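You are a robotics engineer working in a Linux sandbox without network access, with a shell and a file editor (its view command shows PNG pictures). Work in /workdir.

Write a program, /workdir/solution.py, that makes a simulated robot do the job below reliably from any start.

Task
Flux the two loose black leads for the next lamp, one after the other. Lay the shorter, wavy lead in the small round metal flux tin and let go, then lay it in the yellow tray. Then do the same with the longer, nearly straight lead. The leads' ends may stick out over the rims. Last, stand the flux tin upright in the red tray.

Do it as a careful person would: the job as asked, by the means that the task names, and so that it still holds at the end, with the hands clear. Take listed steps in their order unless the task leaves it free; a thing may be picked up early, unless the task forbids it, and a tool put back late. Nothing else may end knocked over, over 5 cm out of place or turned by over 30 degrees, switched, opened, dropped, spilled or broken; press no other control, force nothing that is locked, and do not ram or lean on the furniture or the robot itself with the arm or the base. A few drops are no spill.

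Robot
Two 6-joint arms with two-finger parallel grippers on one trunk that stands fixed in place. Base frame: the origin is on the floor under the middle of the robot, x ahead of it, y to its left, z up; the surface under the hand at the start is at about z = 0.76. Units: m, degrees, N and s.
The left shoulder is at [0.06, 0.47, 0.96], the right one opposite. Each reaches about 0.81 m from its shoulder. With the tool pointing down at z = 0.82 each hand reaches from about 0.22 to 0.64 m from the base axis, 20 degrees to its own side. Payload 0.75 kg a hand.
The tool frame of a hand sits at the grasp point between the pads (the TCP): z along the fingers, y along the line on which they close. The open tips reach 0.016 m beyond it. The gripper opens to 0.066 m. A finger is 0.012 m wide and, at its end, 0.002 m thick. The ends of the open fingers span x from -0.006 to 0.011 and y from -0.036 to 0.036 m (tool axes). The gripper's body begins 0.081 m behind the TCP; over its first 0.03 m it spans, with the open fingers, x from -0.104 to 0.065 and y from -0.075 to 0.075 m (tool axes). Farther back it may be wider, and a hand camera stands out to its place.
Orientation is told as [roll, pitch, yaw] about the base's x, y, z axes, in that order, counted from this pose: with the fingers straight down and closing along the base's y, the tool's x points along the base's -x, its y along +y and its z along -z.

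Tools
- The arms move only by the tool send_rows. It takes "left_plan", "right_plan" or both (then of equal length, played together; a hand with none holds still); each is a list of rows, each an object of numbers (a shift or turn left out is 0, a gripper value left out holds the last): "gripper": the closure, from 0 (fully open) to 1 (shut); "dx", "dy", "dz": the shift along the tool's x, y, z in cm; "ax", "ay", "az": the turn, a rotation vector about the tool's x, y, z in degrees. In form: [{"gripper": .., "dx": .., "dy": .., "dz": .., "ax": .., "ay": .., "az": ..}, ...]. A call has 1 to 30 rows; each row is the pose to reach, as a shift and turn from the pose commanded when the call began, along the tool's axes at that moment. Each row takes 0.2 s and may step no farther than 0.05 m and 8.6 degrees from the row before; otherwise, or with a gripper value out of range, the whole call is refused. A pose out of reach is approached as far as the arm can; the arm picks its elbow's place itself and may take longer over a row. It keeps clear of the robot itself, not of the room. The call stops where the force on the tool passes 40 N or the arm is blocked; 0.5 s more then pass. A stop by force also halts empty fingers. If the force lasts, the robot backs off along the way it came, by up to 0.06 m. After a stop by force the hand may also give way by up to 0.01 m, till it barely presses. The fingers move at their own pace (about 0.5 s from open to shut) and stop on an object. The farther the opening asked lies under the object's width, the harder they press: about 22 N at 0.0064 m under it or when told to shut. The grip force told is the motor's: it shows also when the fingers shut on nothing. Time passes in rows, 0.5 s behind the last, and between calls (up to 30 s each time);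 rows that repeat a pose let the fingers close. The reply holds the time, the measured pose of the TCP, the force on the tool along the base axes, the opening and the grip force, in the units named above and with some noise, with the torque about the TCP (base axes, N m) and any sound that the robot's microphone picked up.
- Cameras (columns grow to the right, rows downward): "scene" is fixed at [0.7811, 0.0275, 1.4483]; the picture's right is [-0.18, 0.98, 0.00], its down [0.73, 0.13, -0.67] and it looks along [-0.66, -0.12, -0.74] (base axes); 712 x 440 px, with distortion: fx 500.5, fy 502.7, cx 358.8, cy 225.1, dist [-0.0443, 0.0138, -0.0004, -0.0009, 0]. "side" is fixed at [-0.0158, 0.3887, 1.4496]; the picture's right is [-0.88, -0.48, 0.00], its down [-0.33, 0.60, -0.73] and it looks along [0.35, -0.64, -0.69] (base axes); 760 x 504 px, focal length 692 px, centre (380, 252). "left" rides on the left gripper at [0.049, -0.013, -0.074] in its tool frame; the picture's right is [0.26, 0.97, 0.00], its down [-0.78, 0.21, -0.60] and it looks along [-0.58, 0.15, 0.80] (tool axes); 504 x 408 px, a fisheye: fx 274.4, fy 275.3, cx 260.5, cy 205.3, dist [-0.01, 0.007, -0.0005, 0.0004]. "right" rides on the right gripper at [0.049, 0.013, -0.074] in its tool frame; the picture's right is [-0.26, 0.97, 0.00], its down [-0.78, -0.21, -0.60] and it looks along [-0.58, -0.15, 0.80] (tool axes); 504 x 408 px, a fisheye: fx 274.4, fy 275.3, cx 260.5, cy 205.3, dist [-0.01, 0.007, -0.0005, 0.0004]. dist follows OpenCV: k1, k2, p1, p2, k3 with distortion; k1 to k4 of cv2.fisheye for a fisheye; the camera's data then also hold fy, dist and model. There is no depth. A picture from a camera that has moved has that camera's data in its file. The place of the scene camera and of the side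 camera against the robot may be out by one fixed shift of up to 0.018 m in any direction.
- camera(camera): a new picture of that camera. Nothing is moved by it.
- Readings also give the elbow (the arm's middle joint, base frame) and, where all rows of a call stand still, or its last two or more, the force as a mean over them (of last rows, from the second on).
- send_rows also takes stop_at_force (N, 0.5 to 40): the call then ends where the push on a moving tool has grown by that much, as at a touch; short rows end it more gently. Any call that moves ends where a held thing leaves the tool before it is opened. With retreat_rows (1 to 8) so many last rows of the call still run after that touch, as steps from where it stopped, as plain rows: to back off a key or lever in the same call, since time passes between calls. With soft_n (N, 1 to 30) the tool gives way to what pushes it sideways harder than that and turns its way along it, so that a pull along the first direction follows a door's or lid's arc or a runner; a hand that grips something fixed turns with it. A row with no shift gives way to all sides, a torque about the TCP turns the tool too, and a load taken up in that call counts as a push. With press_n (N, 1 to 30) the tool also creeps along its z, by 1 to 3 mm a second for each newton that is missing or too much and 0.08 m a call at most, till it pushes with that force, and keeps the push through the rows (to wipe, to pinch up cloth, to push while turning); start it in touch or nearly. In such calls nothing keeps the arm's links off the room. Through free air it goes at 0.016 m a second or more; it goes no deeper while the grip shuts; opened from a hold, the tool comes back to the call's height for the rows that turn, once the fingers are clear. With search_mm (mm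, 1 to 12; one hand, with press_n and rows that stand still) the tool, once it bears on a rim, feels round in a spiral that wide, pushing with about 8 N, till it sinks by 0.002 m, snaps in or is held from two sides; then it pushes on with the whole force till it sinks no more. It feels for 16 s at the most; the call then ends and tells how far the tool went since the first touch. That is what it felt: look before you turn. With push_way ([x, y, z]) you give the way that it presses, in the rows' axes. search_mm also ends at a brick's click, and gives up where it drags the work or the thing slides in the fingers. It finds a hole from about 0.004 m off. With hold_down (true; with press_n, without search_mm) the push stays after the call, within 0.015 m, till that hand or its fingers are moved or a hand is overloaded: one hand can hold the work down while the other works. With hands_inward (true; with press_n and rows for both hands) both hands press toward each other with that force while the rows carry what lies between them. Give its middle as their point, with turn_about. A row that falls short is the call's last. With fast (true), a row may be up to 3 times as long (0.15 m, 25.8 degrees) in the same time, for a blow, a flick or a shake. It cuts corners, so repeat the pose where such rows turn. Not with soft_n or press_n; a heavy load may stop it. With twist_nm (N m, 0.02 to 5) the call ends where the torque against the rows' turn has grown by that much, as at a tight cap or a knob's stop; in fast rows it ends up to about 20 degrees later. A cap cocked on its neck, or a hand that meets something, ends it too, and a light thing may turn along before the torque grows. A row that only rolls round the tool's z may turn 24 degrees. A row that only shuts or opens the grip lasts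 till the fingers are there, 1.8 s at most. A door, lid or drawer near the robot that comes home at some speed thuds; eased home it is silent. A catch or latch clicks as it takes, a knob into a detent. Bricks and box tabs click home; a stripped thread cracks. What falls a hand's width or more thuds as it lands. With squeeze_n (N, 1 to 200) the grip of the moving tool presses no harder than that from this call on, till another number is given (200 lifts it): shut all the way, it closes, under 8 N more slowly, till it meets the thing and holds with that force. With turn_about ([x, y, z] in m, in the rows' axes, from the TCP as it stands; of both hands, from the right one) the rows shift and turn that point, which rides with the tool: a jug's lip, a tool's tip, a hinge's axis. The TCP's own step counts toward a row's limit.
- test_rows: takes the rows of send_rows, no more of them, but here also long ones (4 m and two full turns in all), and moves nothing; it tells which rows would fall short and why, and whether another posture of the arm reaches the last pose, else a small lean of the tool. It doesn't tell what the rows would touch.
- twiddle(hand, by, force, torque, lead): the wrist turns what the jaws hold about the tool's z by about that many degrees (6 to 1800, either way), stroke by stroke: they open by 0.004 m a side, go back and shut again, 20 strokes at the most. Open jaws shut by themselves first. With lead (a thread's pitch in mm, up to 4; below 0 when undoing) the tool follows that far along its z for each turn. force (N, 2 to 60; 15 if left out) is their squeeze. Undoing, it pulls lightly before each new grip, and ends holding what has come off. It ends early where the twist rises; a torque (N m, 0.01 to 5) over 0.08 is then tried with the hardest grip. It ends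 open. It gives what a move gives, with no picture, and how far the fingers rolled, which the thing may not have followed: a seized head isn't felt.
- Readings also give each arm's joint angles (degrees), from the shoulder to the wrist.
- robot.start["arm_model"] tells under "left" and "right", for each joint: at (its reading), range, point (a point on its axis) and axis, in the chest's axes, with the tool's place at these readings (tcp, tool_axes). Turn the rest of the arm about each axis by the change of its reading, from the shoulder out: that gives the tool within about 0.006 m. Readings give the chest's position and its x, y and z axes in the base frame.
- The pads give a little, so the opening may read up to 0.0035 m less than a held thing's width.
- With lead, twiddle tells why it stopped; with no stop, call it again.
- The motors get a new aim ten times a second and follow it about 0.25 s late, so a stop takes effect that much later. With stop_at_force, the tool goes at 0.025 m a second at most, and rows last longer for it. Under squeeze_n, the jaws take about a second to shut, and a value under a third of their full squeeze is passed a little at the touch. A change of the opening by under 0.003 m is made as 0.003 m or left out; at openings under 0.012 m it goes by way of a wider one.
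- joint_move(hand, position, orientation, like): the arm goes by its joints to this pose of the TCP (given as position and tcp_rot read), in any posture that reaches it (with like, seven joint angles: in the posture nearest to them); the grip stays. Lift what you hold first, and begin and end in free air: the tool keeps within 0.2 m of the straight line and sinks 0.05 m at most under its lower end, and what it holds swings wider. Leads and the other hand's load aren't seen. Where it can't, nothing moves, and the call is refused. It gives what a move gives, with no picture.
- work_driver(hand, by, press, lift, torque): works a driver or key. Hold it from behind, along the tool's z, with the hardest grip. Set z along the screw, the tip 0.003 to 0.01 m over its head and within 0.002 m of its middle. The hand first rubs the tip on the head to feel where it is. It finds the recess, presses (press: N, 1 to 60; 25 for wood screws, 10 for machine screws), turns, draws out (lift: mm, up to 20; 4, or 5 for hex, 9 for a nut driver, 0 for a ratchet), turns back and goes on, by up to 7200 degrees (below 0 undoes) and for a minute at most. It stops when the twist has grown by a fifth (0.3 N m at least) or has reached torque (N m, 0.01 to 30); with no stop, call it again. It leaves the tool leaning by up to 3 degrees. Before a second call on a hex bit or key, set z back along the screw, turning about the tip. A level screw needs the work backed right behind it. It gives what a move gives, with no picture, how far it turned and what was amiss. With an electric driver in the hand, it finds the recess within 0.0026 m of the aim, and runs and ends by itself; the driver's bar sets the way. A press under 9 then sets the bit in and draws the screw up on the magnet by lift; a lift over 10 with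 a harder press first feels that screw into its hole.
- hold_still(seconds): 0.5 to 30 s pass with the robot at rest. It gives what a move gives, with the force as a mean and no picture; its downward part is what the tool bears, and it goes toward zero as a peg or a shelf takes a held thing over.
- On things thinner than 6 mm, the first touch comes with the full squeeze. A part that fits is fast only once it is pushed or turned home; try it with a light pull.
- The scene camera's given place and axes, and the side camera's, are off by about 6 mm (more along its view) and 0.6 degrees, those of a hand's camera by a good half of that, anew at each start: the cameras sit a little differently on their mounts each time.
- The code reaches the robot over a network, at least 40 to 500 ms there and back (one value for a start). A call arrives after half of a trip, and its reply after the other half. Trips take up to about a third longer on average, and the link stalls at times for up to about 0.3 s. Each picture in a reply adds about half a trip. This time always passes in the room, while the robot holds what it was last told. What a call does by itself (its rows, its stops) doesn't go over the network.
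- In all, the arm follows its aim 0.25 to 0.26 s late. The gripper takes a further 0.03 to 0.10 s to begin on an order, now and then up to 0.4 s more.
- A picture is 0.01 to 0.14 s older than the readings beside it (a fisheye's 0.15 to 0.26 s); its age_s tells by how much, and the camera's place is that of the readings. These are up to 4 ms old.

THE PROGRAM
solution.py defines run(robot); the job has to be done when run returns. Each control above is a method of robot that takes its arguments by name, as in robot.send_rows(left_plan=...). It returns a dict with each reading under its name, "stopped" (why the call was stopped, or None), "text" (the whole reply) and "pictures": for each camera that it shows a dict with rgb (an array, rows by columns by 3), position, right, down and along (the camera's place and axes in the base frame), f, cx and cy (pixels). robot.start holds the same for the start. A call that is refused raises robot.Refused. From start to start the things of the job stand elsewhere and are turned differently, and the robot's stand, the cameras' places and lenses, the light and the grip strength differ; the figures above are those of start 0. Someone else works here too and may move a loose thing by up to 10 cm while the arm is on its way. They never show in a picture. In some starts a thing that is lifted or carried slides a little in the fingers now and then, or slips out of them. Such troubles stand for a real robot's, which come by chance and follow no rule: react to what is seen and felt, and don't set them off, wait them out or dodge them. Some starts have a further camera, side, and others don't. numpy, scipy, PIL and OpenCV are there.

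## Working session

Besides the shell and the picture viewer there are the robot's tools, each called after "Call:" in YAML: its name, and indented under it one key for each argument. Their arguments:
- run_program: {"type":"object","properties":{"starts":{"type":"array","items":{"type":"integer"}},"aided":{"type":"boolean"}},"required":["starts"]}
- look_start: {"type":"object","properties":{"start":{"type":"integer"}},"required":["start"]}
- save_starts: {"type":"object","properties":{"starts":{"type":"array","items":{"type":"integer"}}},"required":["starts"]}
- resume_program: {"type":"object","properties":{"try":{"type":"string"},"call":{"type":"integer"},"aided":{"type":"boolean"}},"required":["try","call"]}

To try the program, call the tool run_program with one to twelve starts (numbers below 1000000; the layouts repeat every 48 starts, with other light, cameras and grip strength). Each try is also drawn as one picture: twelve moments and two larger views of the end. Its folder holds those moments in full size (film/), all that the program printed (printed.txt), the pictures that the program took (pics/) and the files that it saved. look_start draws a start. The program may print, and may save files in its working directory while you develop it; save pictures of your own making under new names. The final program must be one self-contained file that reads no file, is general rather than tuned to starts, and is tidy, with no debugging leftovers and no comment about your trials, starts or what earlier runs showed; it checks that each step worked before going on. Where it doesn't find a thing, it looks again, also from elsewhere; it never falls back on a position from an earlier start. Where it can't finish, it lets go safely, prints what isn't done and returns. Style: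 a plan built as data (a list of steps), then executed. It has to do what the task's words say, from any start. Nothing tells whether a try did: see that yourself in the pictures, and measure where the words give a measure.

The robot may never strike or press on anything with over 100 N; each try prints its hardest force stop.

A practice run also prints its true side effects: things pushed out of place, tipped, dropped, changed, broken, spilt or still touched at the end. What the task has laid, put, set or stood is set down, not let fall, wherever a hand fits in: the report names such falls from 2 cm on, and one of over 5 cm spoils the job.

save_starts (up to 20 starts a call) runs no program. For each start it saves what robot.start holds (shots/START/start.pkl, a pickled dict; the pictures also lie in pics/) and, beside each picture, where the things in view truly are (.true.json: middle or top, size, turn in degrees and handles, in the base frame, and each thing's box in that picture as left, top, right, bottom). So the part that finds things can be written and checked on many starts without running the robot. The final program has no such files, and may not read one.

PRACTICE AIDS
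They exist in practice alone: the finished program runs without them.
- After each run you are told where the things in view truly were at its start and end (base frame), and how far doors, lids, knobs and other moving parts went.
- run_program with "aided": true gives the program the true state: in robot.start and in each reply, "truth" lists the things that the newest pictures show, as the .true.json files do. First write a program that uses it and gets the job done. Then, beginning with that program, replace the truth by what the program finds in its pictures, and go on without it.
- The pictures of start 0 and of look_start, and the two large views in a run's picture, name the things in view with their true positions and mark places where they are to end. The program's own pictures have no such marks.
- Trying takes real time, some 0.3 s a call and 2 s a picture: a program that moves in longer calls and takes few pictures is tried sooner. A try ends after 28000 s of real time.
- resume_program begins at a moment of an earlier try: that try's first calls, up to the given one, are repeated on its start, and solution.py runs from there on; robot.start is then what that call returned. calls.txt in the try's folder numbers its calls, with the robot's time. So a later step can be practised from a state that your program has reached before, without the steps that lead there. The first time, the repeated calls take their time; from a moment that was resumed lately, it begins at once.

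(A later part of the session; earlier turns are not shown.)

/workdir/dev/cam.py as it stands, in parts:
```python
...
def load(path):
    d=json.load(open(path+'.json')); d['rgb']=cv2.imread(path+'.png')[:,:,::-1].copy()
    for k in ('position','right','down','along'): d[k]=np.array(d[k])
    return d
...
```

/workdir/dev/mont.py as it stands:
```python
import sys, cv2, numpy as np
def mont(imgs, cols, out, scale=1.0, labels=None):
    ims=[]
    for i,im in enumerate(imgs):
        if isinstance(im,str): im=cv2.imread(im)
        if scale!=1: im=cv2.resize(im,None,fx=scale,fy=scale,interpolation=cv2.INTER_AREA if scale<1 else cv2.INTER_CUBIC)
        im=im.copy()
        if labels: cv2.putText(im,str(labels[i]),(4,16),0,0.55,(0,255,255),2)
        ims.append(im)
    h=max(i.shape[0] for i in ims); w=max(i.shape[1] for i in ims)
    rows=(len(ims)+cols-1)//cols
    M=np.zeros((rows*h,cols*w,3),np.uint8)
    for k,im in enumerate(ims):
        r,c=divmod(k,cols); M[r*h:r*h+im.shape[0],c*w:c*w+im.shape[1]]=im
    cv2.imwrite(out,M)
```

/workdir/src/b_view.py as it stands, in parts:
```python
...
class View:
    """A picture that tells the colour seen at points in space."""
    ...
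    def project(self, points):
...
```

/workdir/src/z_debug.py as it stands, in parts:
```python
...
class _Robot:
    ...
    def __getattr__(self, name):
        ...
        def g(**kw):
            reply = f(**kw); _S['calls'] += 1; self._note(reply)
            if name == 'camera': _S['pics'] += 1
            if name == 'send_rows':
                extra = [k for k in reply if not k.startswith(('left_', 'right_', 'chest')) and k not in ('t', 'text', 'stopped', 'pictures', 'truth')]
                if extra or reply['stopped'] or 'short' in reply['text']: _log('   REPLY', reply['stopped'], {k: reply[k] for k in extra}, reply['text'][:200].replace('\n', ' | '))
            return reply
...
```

View /workdir/dev/m.png

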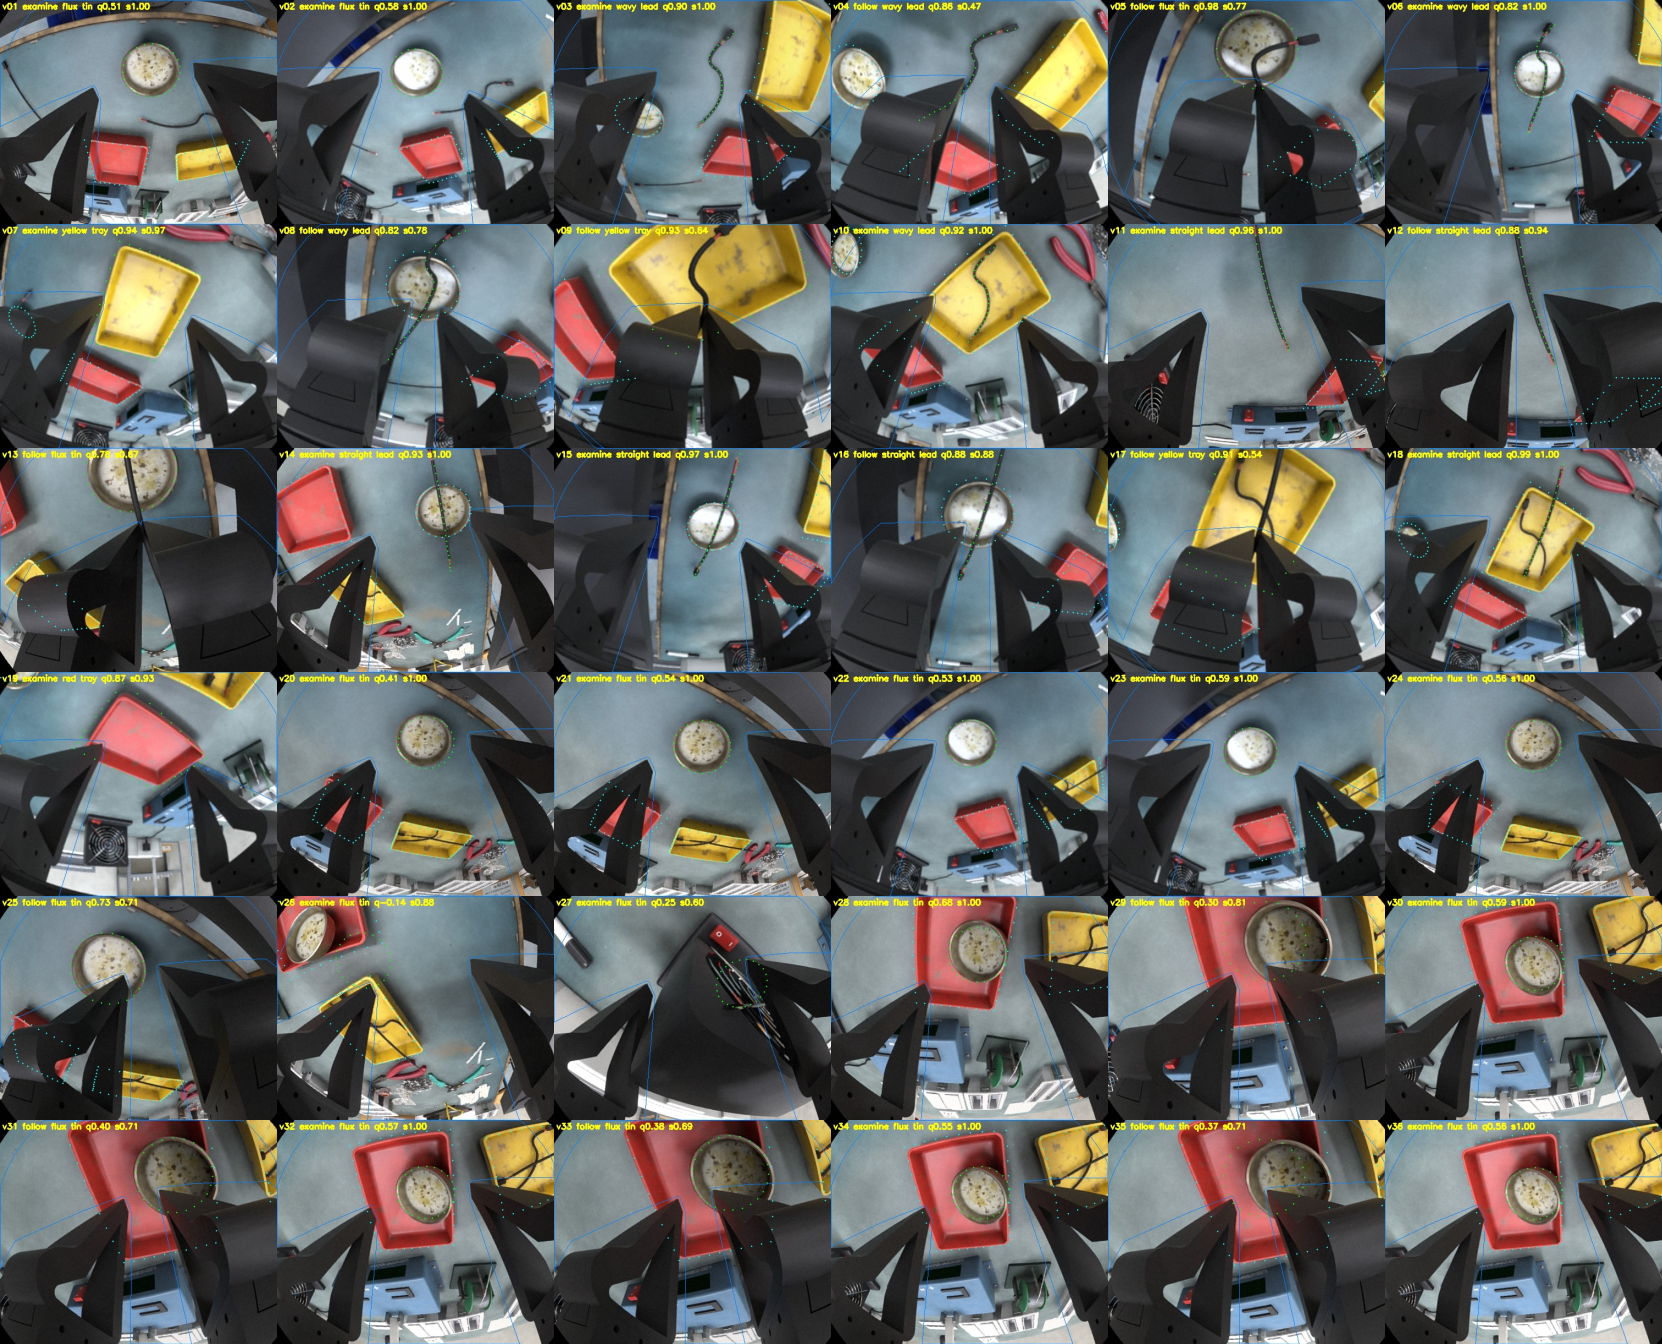

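```bash
cd /workdir && sed -i "s/and k not in ('t', 'text', 'stopped', 'pictures', 'truth')\]/and k not in ('t', 'text', 'stopped', 'pictures', 'truth') and 'joints allow' not in k]/; s/, reply\['text'\]\[:200\].replace('\\\\n', ' | '))/)/" src/z_debug.py && grep -n "REPLY" src/z_debug.py; grep -v "REPLY None" runs/007_start0/log.txt | sed -n '32,75p' | cut -c1-200; grep -E "^\[16[5-8].*REPLY" runs/007_start0/log.txt | cut -c1-40; ls runs/007_start0/pics | tail -5
```

```text
27:                if extra or reply['stopped'] or 'short' in reply['text']: _log('   REPLY', reply['stopped'], {k: reply[k] for k in extra})
[ 62 102.9]    grip 0.03 -> 0.03 push 0.0 z 781.1
[ 65 106.9]    grip 0.03 -> 0.03 push -7.4 z 841.4
[ 70 111.3]   v10 examine wavy lead q0.92 s1.00 (424,77,765.6) rpy[ -2.  -3. 135.] d[ -9.  -8. -11.] 1.1s TRUE [426.  70. 769.] yaw 139.0 tilt 0 z [0.763, 0.775]
[ 70 111.3]  result True
[ 70 111.3] STEP the straight lead into the flux tin
[ 75 121.6]   v11 examine straight lead q0.96 s1.00 (302,-244,762.8) rpy[   0.   -1. -157.] d[-4. -4. -0.] 0.2s TRUE [ 301. -244.  762.] yaw 34.0 tilt 0 z [0.759, 0.765]
[ 75 121.6]  take right cost 16.1 (299,-249,777.0) rpy[ 0.  0. 22.] open 0.022 grounded True anchor [ 9.  4. -3.]
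[ 77 125.2]   v12 follow straight lead q0.88 s0.94 (304,-242,762.8) rpy[   0.   -1. -158.] d[2. 2. 0.] 0.0s TRUE [ 301. -244.  762.] yaw 34.0 tilt 0 z [0.759, 0.765]
[ 86 134.6]    sink 22 touch=True tipz=759.3 787.0/6 784.5/6 783.1/8 780.5/7 779.3/6 776.6/7 776.3/12 776.3/-1
[ 87 136.2]    grip 0.0 -> 0.0031 push 0.5 z 776.4
[ 89 142.2]    move r n=14 err [ 1.4 -0.8  3. ] at (260,13,821.1) rpy[-0. -1. 89.] q[ 67.  53.  61.  -0.  65. -21.]
[ 90 142.2]   v13 follow flux tin q0.78 s0.67 (259,-29,782.8) rpy[-0.  0. -0.] d[-0.  0. -0.] 0.0s TRUE [258. -31. 771.] yaw 142.0 tilt 0 z [0.76, 0.783]
[ 90 142.2]  lay cost 16.0 (260,-25,799.4) rpy[ 0. -1. 89.] open 0.03 thing (256,-20,785.3) rpy[  0.   0. -90.] width 0.0031
[ 97 150.1]    sink 9 touch=False tipz=783.5 808.9/6 807.3/5 803.8/6 802.4/4 801.1/5 800.6/5
[ 98 151.7]    grip 0.03 -> 0.03 push 5.3 z 799.2
[104 157.8]   v14 examine straight lead q0.93 s1.00 (258,-26,782.8) rpy[ 81.  -2. -93.] d[ 0. -5. -4.] 1.0s TRUE [258. -28. 778.] yaw 101.0 tilt 0 z [0.768, 0.789]
[104 157.8]  result True
[104 157.8] STEP the straight lead into the yellow tray
[106 171.5]    move l n=19 err [ 0.1  4.2 -2.9] at (281,-2,866.9) rpy[  0.   1. -93.] q[-65.  51.  56.   0.  74.  28.]
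[109 173.4]   v15 examine straight lead q0.97 s1.00 (257,-20,783.3) rpy[ 83.   3. -93.] d[-1.  6.  0.] 1.2s TRUE [258. -28. 778.] yaw 101.0 tilt 0 z [0.768, 0.789]
[109 173.4]  take left cost 17.2 (258,-33,795.5) rpy[  0.   0. -93.] open 0.022 grounded False anchor [ 9. -4. -2.]
[110 179.2]    move l n=5 err [ 0.9  3.2 -4.7] at (259,-30,830.8) rpy[ -0.   1. -93.] q[-68.  57.  52.   0.  72.  24.]
[111 179.2]   v16 follow straight lead q0.88 s0.88 (260,-16,783.3) rpy[ 83.   3. -93.] d[ 3.  4. -0.] 0.0s TRUE [258. -28. 778.] yaw 101.0 tilt 0 z [0.768, 0.789]
[120 188.8]    sink 12 touch=False tipz=777.2 807.6/5 806.1/5 802.7/4 801.7/5 799.5/5 798.0/6 796.6/5 794.2/5
[121 190.4]    grip 0.0 -> 0.0031 push 5.2 z 793.9
[123 195.5]    move l n=11 err [ 0.1 -1.   2.9] at (424,67,835.1) rpy[  0.   8. -70.] q[-49.  64.  38.   3.  85.  21.]
[124 195.5]   v17 follow yellow tray q0.91 s0.54 (424,79,788.0) rpy[  0.   0. 101.] d[0. 0. 0.] 0.1s TRUE [425.  76. 774.] yaw 99.0 tilt 0 z [0.76, 0.788]
[124 195.5]  lay cost 17.1 (417,94,797.1) rpy[  0.   8. -67.] open 0.03 thing (410,107,786.9) rpy[ 83.  11. -67.] width 0.0031
[130 202.7]    sink 8 touch=False tipz=781.6 806.5/6 804.7/5 803.3/5 800.6/5 797.9/4
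[131 204.7]    grip 0.03 -> 0.03 push -0.1 z 797.1
[134 208.9]    move l n=3 err [-1.7  0.7 -3.7] at (421,135,870.9) rpy[ -0.   0. -67.] q[-43.  44.  67.  -0.  69.  24.]
[137 210.6]   v18 examine straight lead q0.99 s1.00 (412,102,780.7) rpy[-38.  12. -66.] d[ 1. -5. -7.] 1.2s TRUE [414.  96. 785.] yaw 129.0 tilt 0 z [0.764, 0.806]
[137 210.6]  result True
[137 210.6] STEP the flux tin into the red tray
[139 214.8]   v19 examine red tray q0.87 s0.93 (432,-80,788.0) rpy[  0.   0. 167.] d[2. 2. 0.] 0.1s TRUE [437. -94. 774.] yaw 171.0 tilt 0 z [0.76, 0.788]
[141 225.5]    move r n=19 err [ 0.4 -1.   3.9] at (243,-36,873.3) rpy[ 0. -0. 45.] q[67. 40. 74. -0. 66. 22.]
[142 225.5]   v20 examine flux tin q0.41 s1.00 (256,-21,782.9) rpy[-0.  0.  0.] d[0. 4. 0.] 0.0s TRUE [258. -31. 771.] yaw 143.0 tilt 0 z [0.76, 0.783]
[142 225.5]  FAILED the flux tin isn't where it was
[143 227.6]    move r n=3 err [-1.2  1.1 -2.6] at (240,-39,867.2) rpy[ 0.  0. 44.] q[67. 40. 75.  0. 65. 23.]
[144 227.6]   v21 examine flux tin q0.54 s1.00 (256,-25,782.6) rpy[0. 1. 0.] d[-0.  0. -0.] 0.1s TRUE [258. -31. 771.] yaw 143.0 tilt 0 z [0.76, 0.783]
[145 232.6]    move r n=18 err [-4.6  1.3  1.1] at (295,-349,1001.1) rpy[1. 0. 0.] q[ 27.  -5. 108.   1.  78.  26.]
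[148 238.4]    move l n=21 err [1.8 0.4 8. ] at (245,-8,877.9) rpy[  0.  -1. -45.] q[-69.  47.  60.   1.  72. -24.]
[149 238.4]   v22 examine flux tin q0.53 s1.00 (256,-23,783.0) rpy[-0.  0.  0.] d[-2.  0.  0.] 0.1s TRUE [258. -31. 771.] yaw 143.0 tilt 0 z [0.76, 0.783]
[152 242.9]    move l n=5 err [-0.8 -0.8 -3.2] at (239,-9,866.5) rpy[  0.   0. -45.] q[-70.  48.  61.   0.  71. -25.]
[165 263.3]    REPLY None {"right joints
[166 264.9]    REPLY None {"right joints
[167 267.1]    REPLY None {"right joints
[168 270.7]    REPLY stopped in row 13 (
251_right.png
253_right.json
253_right.png
257_right.json
257_right.png
```

```bash
cd /workdir/dev && python - <<'E'
import cv2,pickle,numpy as np
from lib import *
V=pickle.load(open('../runs/007_start0/views.pkl','rb'))
ims=[]
for e in V:
    if e['id'] in('v01','v02','v05','v13','v25','v28','v14','v29'):
        v=e['views'][0]; lens=dict(v['lens'],rgb=cv2.imdecode(v['png'],1)); w=View(lens); w.eye=v['eye']
        p=e['after'][0] if e['thing']=='flux tin' else e['containers']['flux tin'][0]
        c=w.project(p); im=cv2.getRectSubPix(lens['rgb'][:,:,::-1].copy(),(180,180),(float(c[0]),float(c[1])))
        ims.append(im)
mont(ims,4,'m.png',2.4)
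E
```

```text
(no output)
```

View /workdir/dev/m.png

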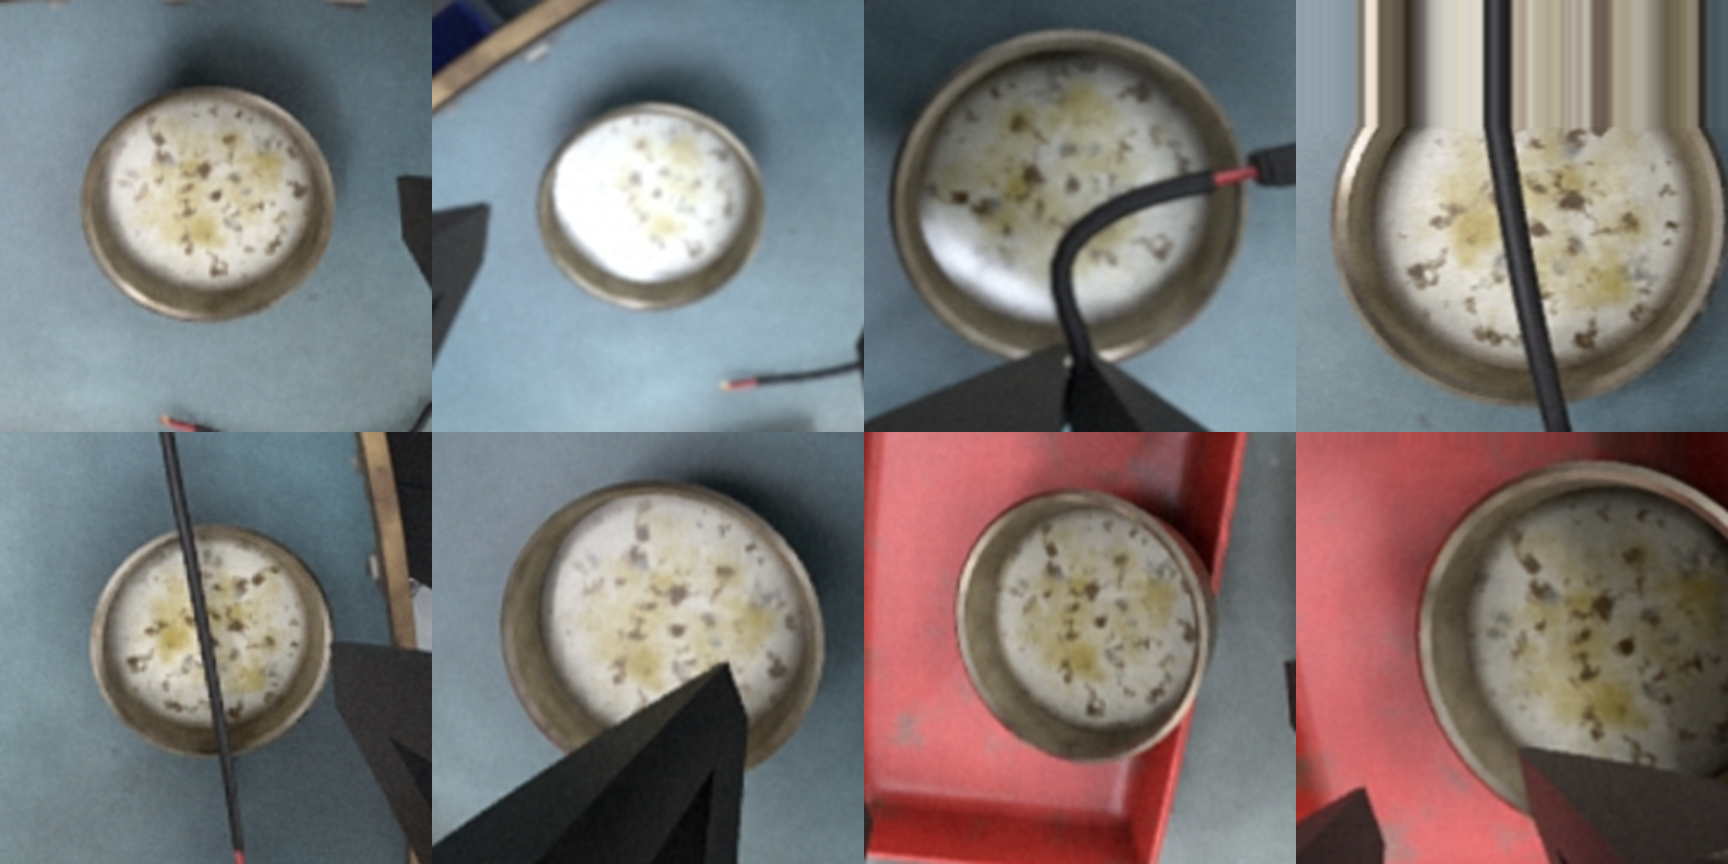

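```bash
cd /workdir; ls; ls dev src runs; wc -l src/*.py; cat src/a_head.py src/b_view.py
```

```text
__pycache__
dev
pics
runs
shots
solution.py
src
start0
dev:
__pycache__
an1.py
arm0.py
build.sh
cam.py
exp.py
finger.pkl
fitfinger.py
fitfinger2.py
fitfinger3.py
kin.py
lead_s.pkl
lead_w.pkl
leadfit.py
leadview.py
lib.py
m.png
m2.png
mont.py
ms.png
mw.png
o.txt
t1.py
t2.py
t3.py
t4.py
vm.py

runs:
003_start0
004_start0
005_start0
005_start5
005_start9
006_start13
006_start14
007_start0

src:
a_head.py
b_view.py
c_things.py
d_arm.py
e_choose.py
f_job.py
z_debug.py
   99 src/a_head.py
  188 src/b_view.py
  360 src/c_things.py
  157 src/d_arm.py
  114 src/e_choose.py
  284 src/f_job.py
   86 src/z_debug.py
 1288 total
"""Flux two leads in the tin, lay them in the yellow tray, and stand the tin in the red tray.

The job is a list of steps, each of which takes one thing to another. Things are found roughly in any
picture by their shape and colour, and measured exactly by the working hand's camera, close up, because
only that camera's place against the fingertips can be known well. Lengths are in m, angles in degrees.
"""
from dataclasses import dataclass
from functools import partial
from itertools import product

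import cv2
import numpy as np
from scipy.interpolate import CubicSpline
from scipy.spatial.transform import Rotation

BENCH = 0.76
PLATE_EDGE, PLATE_TOP = 0.177, 0.835
WORK_AREA = ((0.17, -0.48), (0.64, 0.32))
UP = np.array([0.0, 0.0, 1.0])
TOOL_DOWN = np.diag([-1.0, 1.0, -1.0])
IMPOSSIBLE = 1000.0


# ---------------------------------------------------------------- geometry

def turn(axis, degrees):
    """Rotation matrices about the coordinate axis 0, 1 or 2."""
    c, s = np.cos(np.radians(degrees)), np.sin(np.radians(degrees))
    i, j = (axis + 1) % 3, (axis + 2) % 3
    matrix = np.zeros(c.shape + (3, 3))
    matrix[..., axis, axis] = 1
    matrix[..., i, i] = matrix[..., j, j] = c
    matrix[..., i, j], matrix[..., j, i] = -s, s
    return matrix


def spin(vector):
    """Rotation matrix of a rotation vector."""
    return Rotation.from_rotvec(vector, degrees=True).as_matrix()


def spin_of(matrix):
    return Rotation.from_matrix(matrix).as_rotvec(degrees=True)


def length(vector):
    return np.linalg.norm(vector, axis=-1)


def unit(vector):
    return vector / (length(vector)[..., None] + 1e-12)


def heading(vector):
    return np.degrees(np.arctan2(vector[..., 1], vector[..., 0]))


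def wrap(degrees, period=360.0):
    return (degrees + period / 2) % period - period / 2


def ramp(value, low, high):
    """0 up to low, 1 from high on."""
    return np.clip((value - low) / (high - low), 0.0, 1.0)


def combinations(*choices):
    """Every combination of the choices, as one array for each of them."""
    return [grid.ravel() for grid in np.meshgrid(*choices, indexing="ij")]


@dataclass
class Pose:
    """A place and a rotation matrix, or a stack of them."""
    p: np.ndarray
    R: np.ndarray

    def __getitem__(self, index):
        return Pose(self.p[index], self.R[index])

    def __matmul__(self, other):
        return Pose(self.p + self.R @ other.p, self.R @ other.R)

    def inverse(self):
        return Pose(-self.R.T @ self.p, self.R.T)

    def apply(self, points):
        return points @ self.R.swapaxes(-1, -2) + (self.p if self.p.ndim == 1 else self.p[:, None])

    def shifted(self, shift):
        return Pose(self.p + shift, self.R)

    def raised(self, height):
        return self.shifted(np.multiply.outer(height, UP))


class Failed(Exception):
    """An attempt went wrong, so that the step has to be tried again."""


# ---------------------------------------------------------------- pictures

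# A finger's outline in the tool frame, y counted outward from its pad: down the outer edge, across the tip, up
# the inner edge. With the further corners it encloses the whole finger.
FINGER_OUTLINE = np.array([[16.0, 20.6, -20.9], [9.1, 0.2, 18.9], [-0.8, -0.3, 17.0], [-27.0, 7.2, -51.5]]) / 1000
FINGER_CORNERS = np.array([[27, 4, -38], [28, 28, -38], [26, 30, -52], [20, 32, -70], [20, 3, -70], [-29, 4, -70],
                           [-30, 32, -70]]) / 1000
FINGERTIP = np.array([0.004, 0.0, 0.017])


def on_finger(points, side, opening):
    """Places points of the finger model on one finger (side -1 or 1), in the tool frame."""
    return (points + [0.0, opening / 2, 0.0]) * [1, side, 1]


class View:
    """A picture that tells the colour seen at points in space."""

    def __init__(self, picture):
        self.lens = picture
        self.eye = np.array(picture["position"], float)
        u, _, v = np.linalg.svd(np.array([picture["right"], picture["down"], picture["along"]], float))
        self.axes = u @ v
        self.rgb = cv2.GaussianBlur(np.asarray(picture["rgb"], np.float32), (0, 0), 0.6)
        self.clear = np.ones(self.rgb.shape[:2], np.float32)
        self.fisheye = picture.get("model") == "fisheye"
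        if self.fisheye:
            rows, columns = np.indices(self.clear.shape)
            self.clear[np.hypot(columns - picture["cx"], rows - picture["cy"]) > picture["f"]] = 0

    def project(self, points):
        x, y, z = np.moveaxis((points - self.eye) @ self.axes.T, -1, 0)
        k = self.lens.get("dist", np.zeros(5))
        if self.fisheye:
            radius = np.hypot(x, y) + 1e-12
            angle = np.arctan2(radius, z)
            scale = angle * np.polyval([k[3], k[2], k[1], k[0], 1.0], angle ** 2) / radius
            u, v = x * scale, y * scale
        else:
            x, y = (np.clip(c / np.maximum(z, 1e-6), -1.5, 1.5) for c in (x, y))
            r2 = x * x + y * y
            scale = np.polyval([k[4], k[1], k[0], 1.0], r2)
            u = x * scale + 2 * k[2] * x * y + k[3] * (r2 + 2 * x * x)
            v = y * scale + 2 * k[3] * x * y + k[2] * (r2 + 2 * y * y)
        f = self.lens["f"]
        return np.stack([u * f + self.lens["cx"], v * self.lens.get("fy", f) + self.lens["cy"]], -1)

    def colours(self, points):
        """The colours at a grid of points, and which of these points the picture shows."""
        pixels = self.project(points).astype(np.float32)
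        return (cv2.remap(self.rgb, pixels, None, cv2.INTER_LINEAR, borderMode=cv2.BORDER_REPLICATE),
                cv2.remap(self.clear, pixels, None, cv2.INTER_LINEAR) > 0.99)

    def pixel_size(self, point):
        return length(point - self.eye) / self.lens["f"]

    def onto(self, points, height):
        """Where the rays to the points meet a level plane."""
        rays = points - self.eye
        return self.eye + rays * ((height - self.eye[2]) / rays[..., 2:])

    def across(self, points, tangents):
        """Directions across a curve, as the camera sees it."""
        return unit(np.cross(tangents, points - self.eye))

    def profiles(self, points, directions, offsets):
        return self.colours(points[:, None] + directions[:, None] * np.asarray(offsets)[:, None])

    def hide(self, corners):
        """Marks what lies behind a convex body as not shown."""
        points = ((corners[:, None] + corners) / 2).reshape(-1, 3)
        hull = cv2.convexHull(self.project(points).round().astype(np.int32))
        cv2.fillConvexPoly(self.clear, hull, 0)
        cv2.polylines(self.clear, [hull], True, 0, 5)


class Plan:
    """A view laid out from above on a level plane, over a box of places and a margin round it."""

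    def __init__(self, view, box, height, cell, margin):
        self.cell, self.height = cell, height
        self.margin = int(np.ceil(margin / cell))
        self.low = np.array(box[0], float)
        self.size = np.ceil((np.array(box[1]) - self.low) / cell).astype(int)
        x, y = np.meshgrid(*(self.low[i] + cell * np.arange(-self.margin, self.size[i] + self.margin)
                             for i in (0, 1)), indexing="ij")
        self.rgb, self.seen = view.colours(np.dstack([x, y, np.full_like(x, height)]))
        self.middle = self.place(self.size / 2)

    def place(self, index):
        return np.append(self.low + self.cell * np.asarray(index), self.height)

    def inner(self, layer, shift=(0, 0)):
        """The part of a layer that lies over the box, shifted by whole cells."""
        i, j = self.margin + shift[0], self.margin + shift[1]
        return layer[i:i + self.size[0], j:j + self.size[1]]

    def total(self, layers, offsets):
        """For every place in the box, the sum of the layers' values, each at its offset from that place."""
        shifts = np.clip(np.round(offsets[:, :2] / self.cell), -self.margin, self.margin).astype(int)
        result = np.zeros(self.size, np.float32)
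        for layer, shift in zip(layers, shifts):
            result += self.inner(layer, shift)
        return result

    def lines(self, channel, flank, count):
        """For each of some directions: the channel along a short line, and along its two flanks."""
        for angle in np.arange(count) * np.pi / count:
            along = np.array([np.sin(angle), np.cos(angle)])
            kernel = np.zeros((9, 9), np.float32)
            cv2.line(kernel, *(np.round(4 + s * 2.4 * along).astype(int).tolist() for s in (-1, 1)), 1.0)
            line = cv2.filter2D(channel, -1, kernel / kernel.sum())
            shift = np.array([along[1], -along[0]]) * flank / self.cell
            yield line, *(cv2.warpAffine(line, np.c_[np.eye(2), s * shift], line.shape[1::-1],
                                         borderMode=cv2.BORDER_REPLICATE) for s in (-1, 1))


def direction_index(tangents, count):
    return np.round(np.arctan2(tangents[:, 1], tangents[:, 0]) * count / np.pi).astype(int) % count


def peak(scores):
    index = np.unravel_index(scores.argmax(), scores.shape)
    return float(scores[index]), index


def best_offsets(strength, offsets, reach):
    """For each profile: the offset of its strongest feature within reach, and that feature's strength."""
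    best = (strength * (1 - 0.4 * (offsets / reach) ** 2) - (abs(offsets) > reach)).argmax(1)
    return offsets[best], strength[np.arange(len(best)), best]


def fit_pose(pose, measure, reaches, slack):
    """Moves a pose till its model lies on the features that are seen near it.

    measure(pose, reach) gives model points, directions, the features' offsets along these, and weights.
    slack: how far the pose may well shift along, and turn about, the base axes.
    """
    stiffness = np.diag(0.001 / np.r_[slack[:3], np.radians(slack[3:])])
    total = np.zeros(6)
    for reach in reaches:
        points, directions, offsets, weights = measure(pose, reach)
        rows = np.hstack([directions, np.cross(points - pose.p, directions)])
        step = np.zeros(6)
        for scale in (1.0, 0.5, 0.25):
            w = weights / np.sqrt(1 + ((rows @ step - offsets) / (scale * reach)) ** 2)
            step = np.linalg.lstsq(np.vstack([rows * w[:, None], stiffness]),
                                   np.r_[offsets * w, -stiffness @ total], rcond=None)[0]
        total += step
        pose = Pose(pose.p + step[:3], spin(np.degrees(step[3:])) @ pose.R)
    return pose


def joined(parts):
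    return tuple(np.concatenate(column) for column in zip(*parts))


def camera_shift(picture, tool, opening):
    """How far a hand's camera sits from its stated place (tool axes), judged by the fingers' outline."""
    view = View(picture)
    pieces = [(0, np.linspace(0.35, 0.95, 12)), (1, np.linspace(0.25, 0.75, 4)), (2, np.linspace(0.03, 0.5, 12))]
    edge = np.diff(FINGER_OUTLINE, axis=0)
    outline = np.vstack([FINGER_OUTLINE[i] + np.outer(part, edge[i]) for i, part in pieces])
    ahead = outline + np.vstack([np.outer(np.ones_like(part), edge[i]) for i, part in pieces])
    points, onward = (tool.apply(np.vstack([on_finger(c, side, opening) for side in (-1, 1)])) - tool.p
                      for c in (outline, ahead))
    tangents = (onward - points) * np.repeat([1, -1], len(outline))[:, None]

    def rise(pose, offsets, half):
        at = pose.apply(points)
        outward = view.across(at, tangents)
        inside, outside = (np.log(view.profiles(at, outward, offsets + s * half)[0].max(-1) + 20) for s in (-1, 1))
        return at, outward, outside - inside

    def measure(pose, reach):
        offsets = np.linspace(-reach, reach, 41)
        at, outward, strength = rise(pose, offsets, 0.0005)
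        found, strength = best_offsets(strength, offsets, reach)
        return at, outward, found, 3 * ramp(strength, 0.1, 0.4)

    steps = np.arange(-0.009, 0.0091, 0.0015)
    guesses = [Pose(tool.p + np.array(shift) @ view.axes, np.eye(3))
               for shift in product(steps, steps, steps[::3])]
    guess = max(guesses, key=lambda pose: np.clip(rise(pose, np.zeros(1), 0.0013)[2], -1, 1).mean())
    fitted = fit_pose(guess, measure, (0.003, 0.002, 0.0015, 0.001), (0.005,) * 3 + (0.01,) * 3)
    return tool.R.T @ (tool.p - fitted.p)
```

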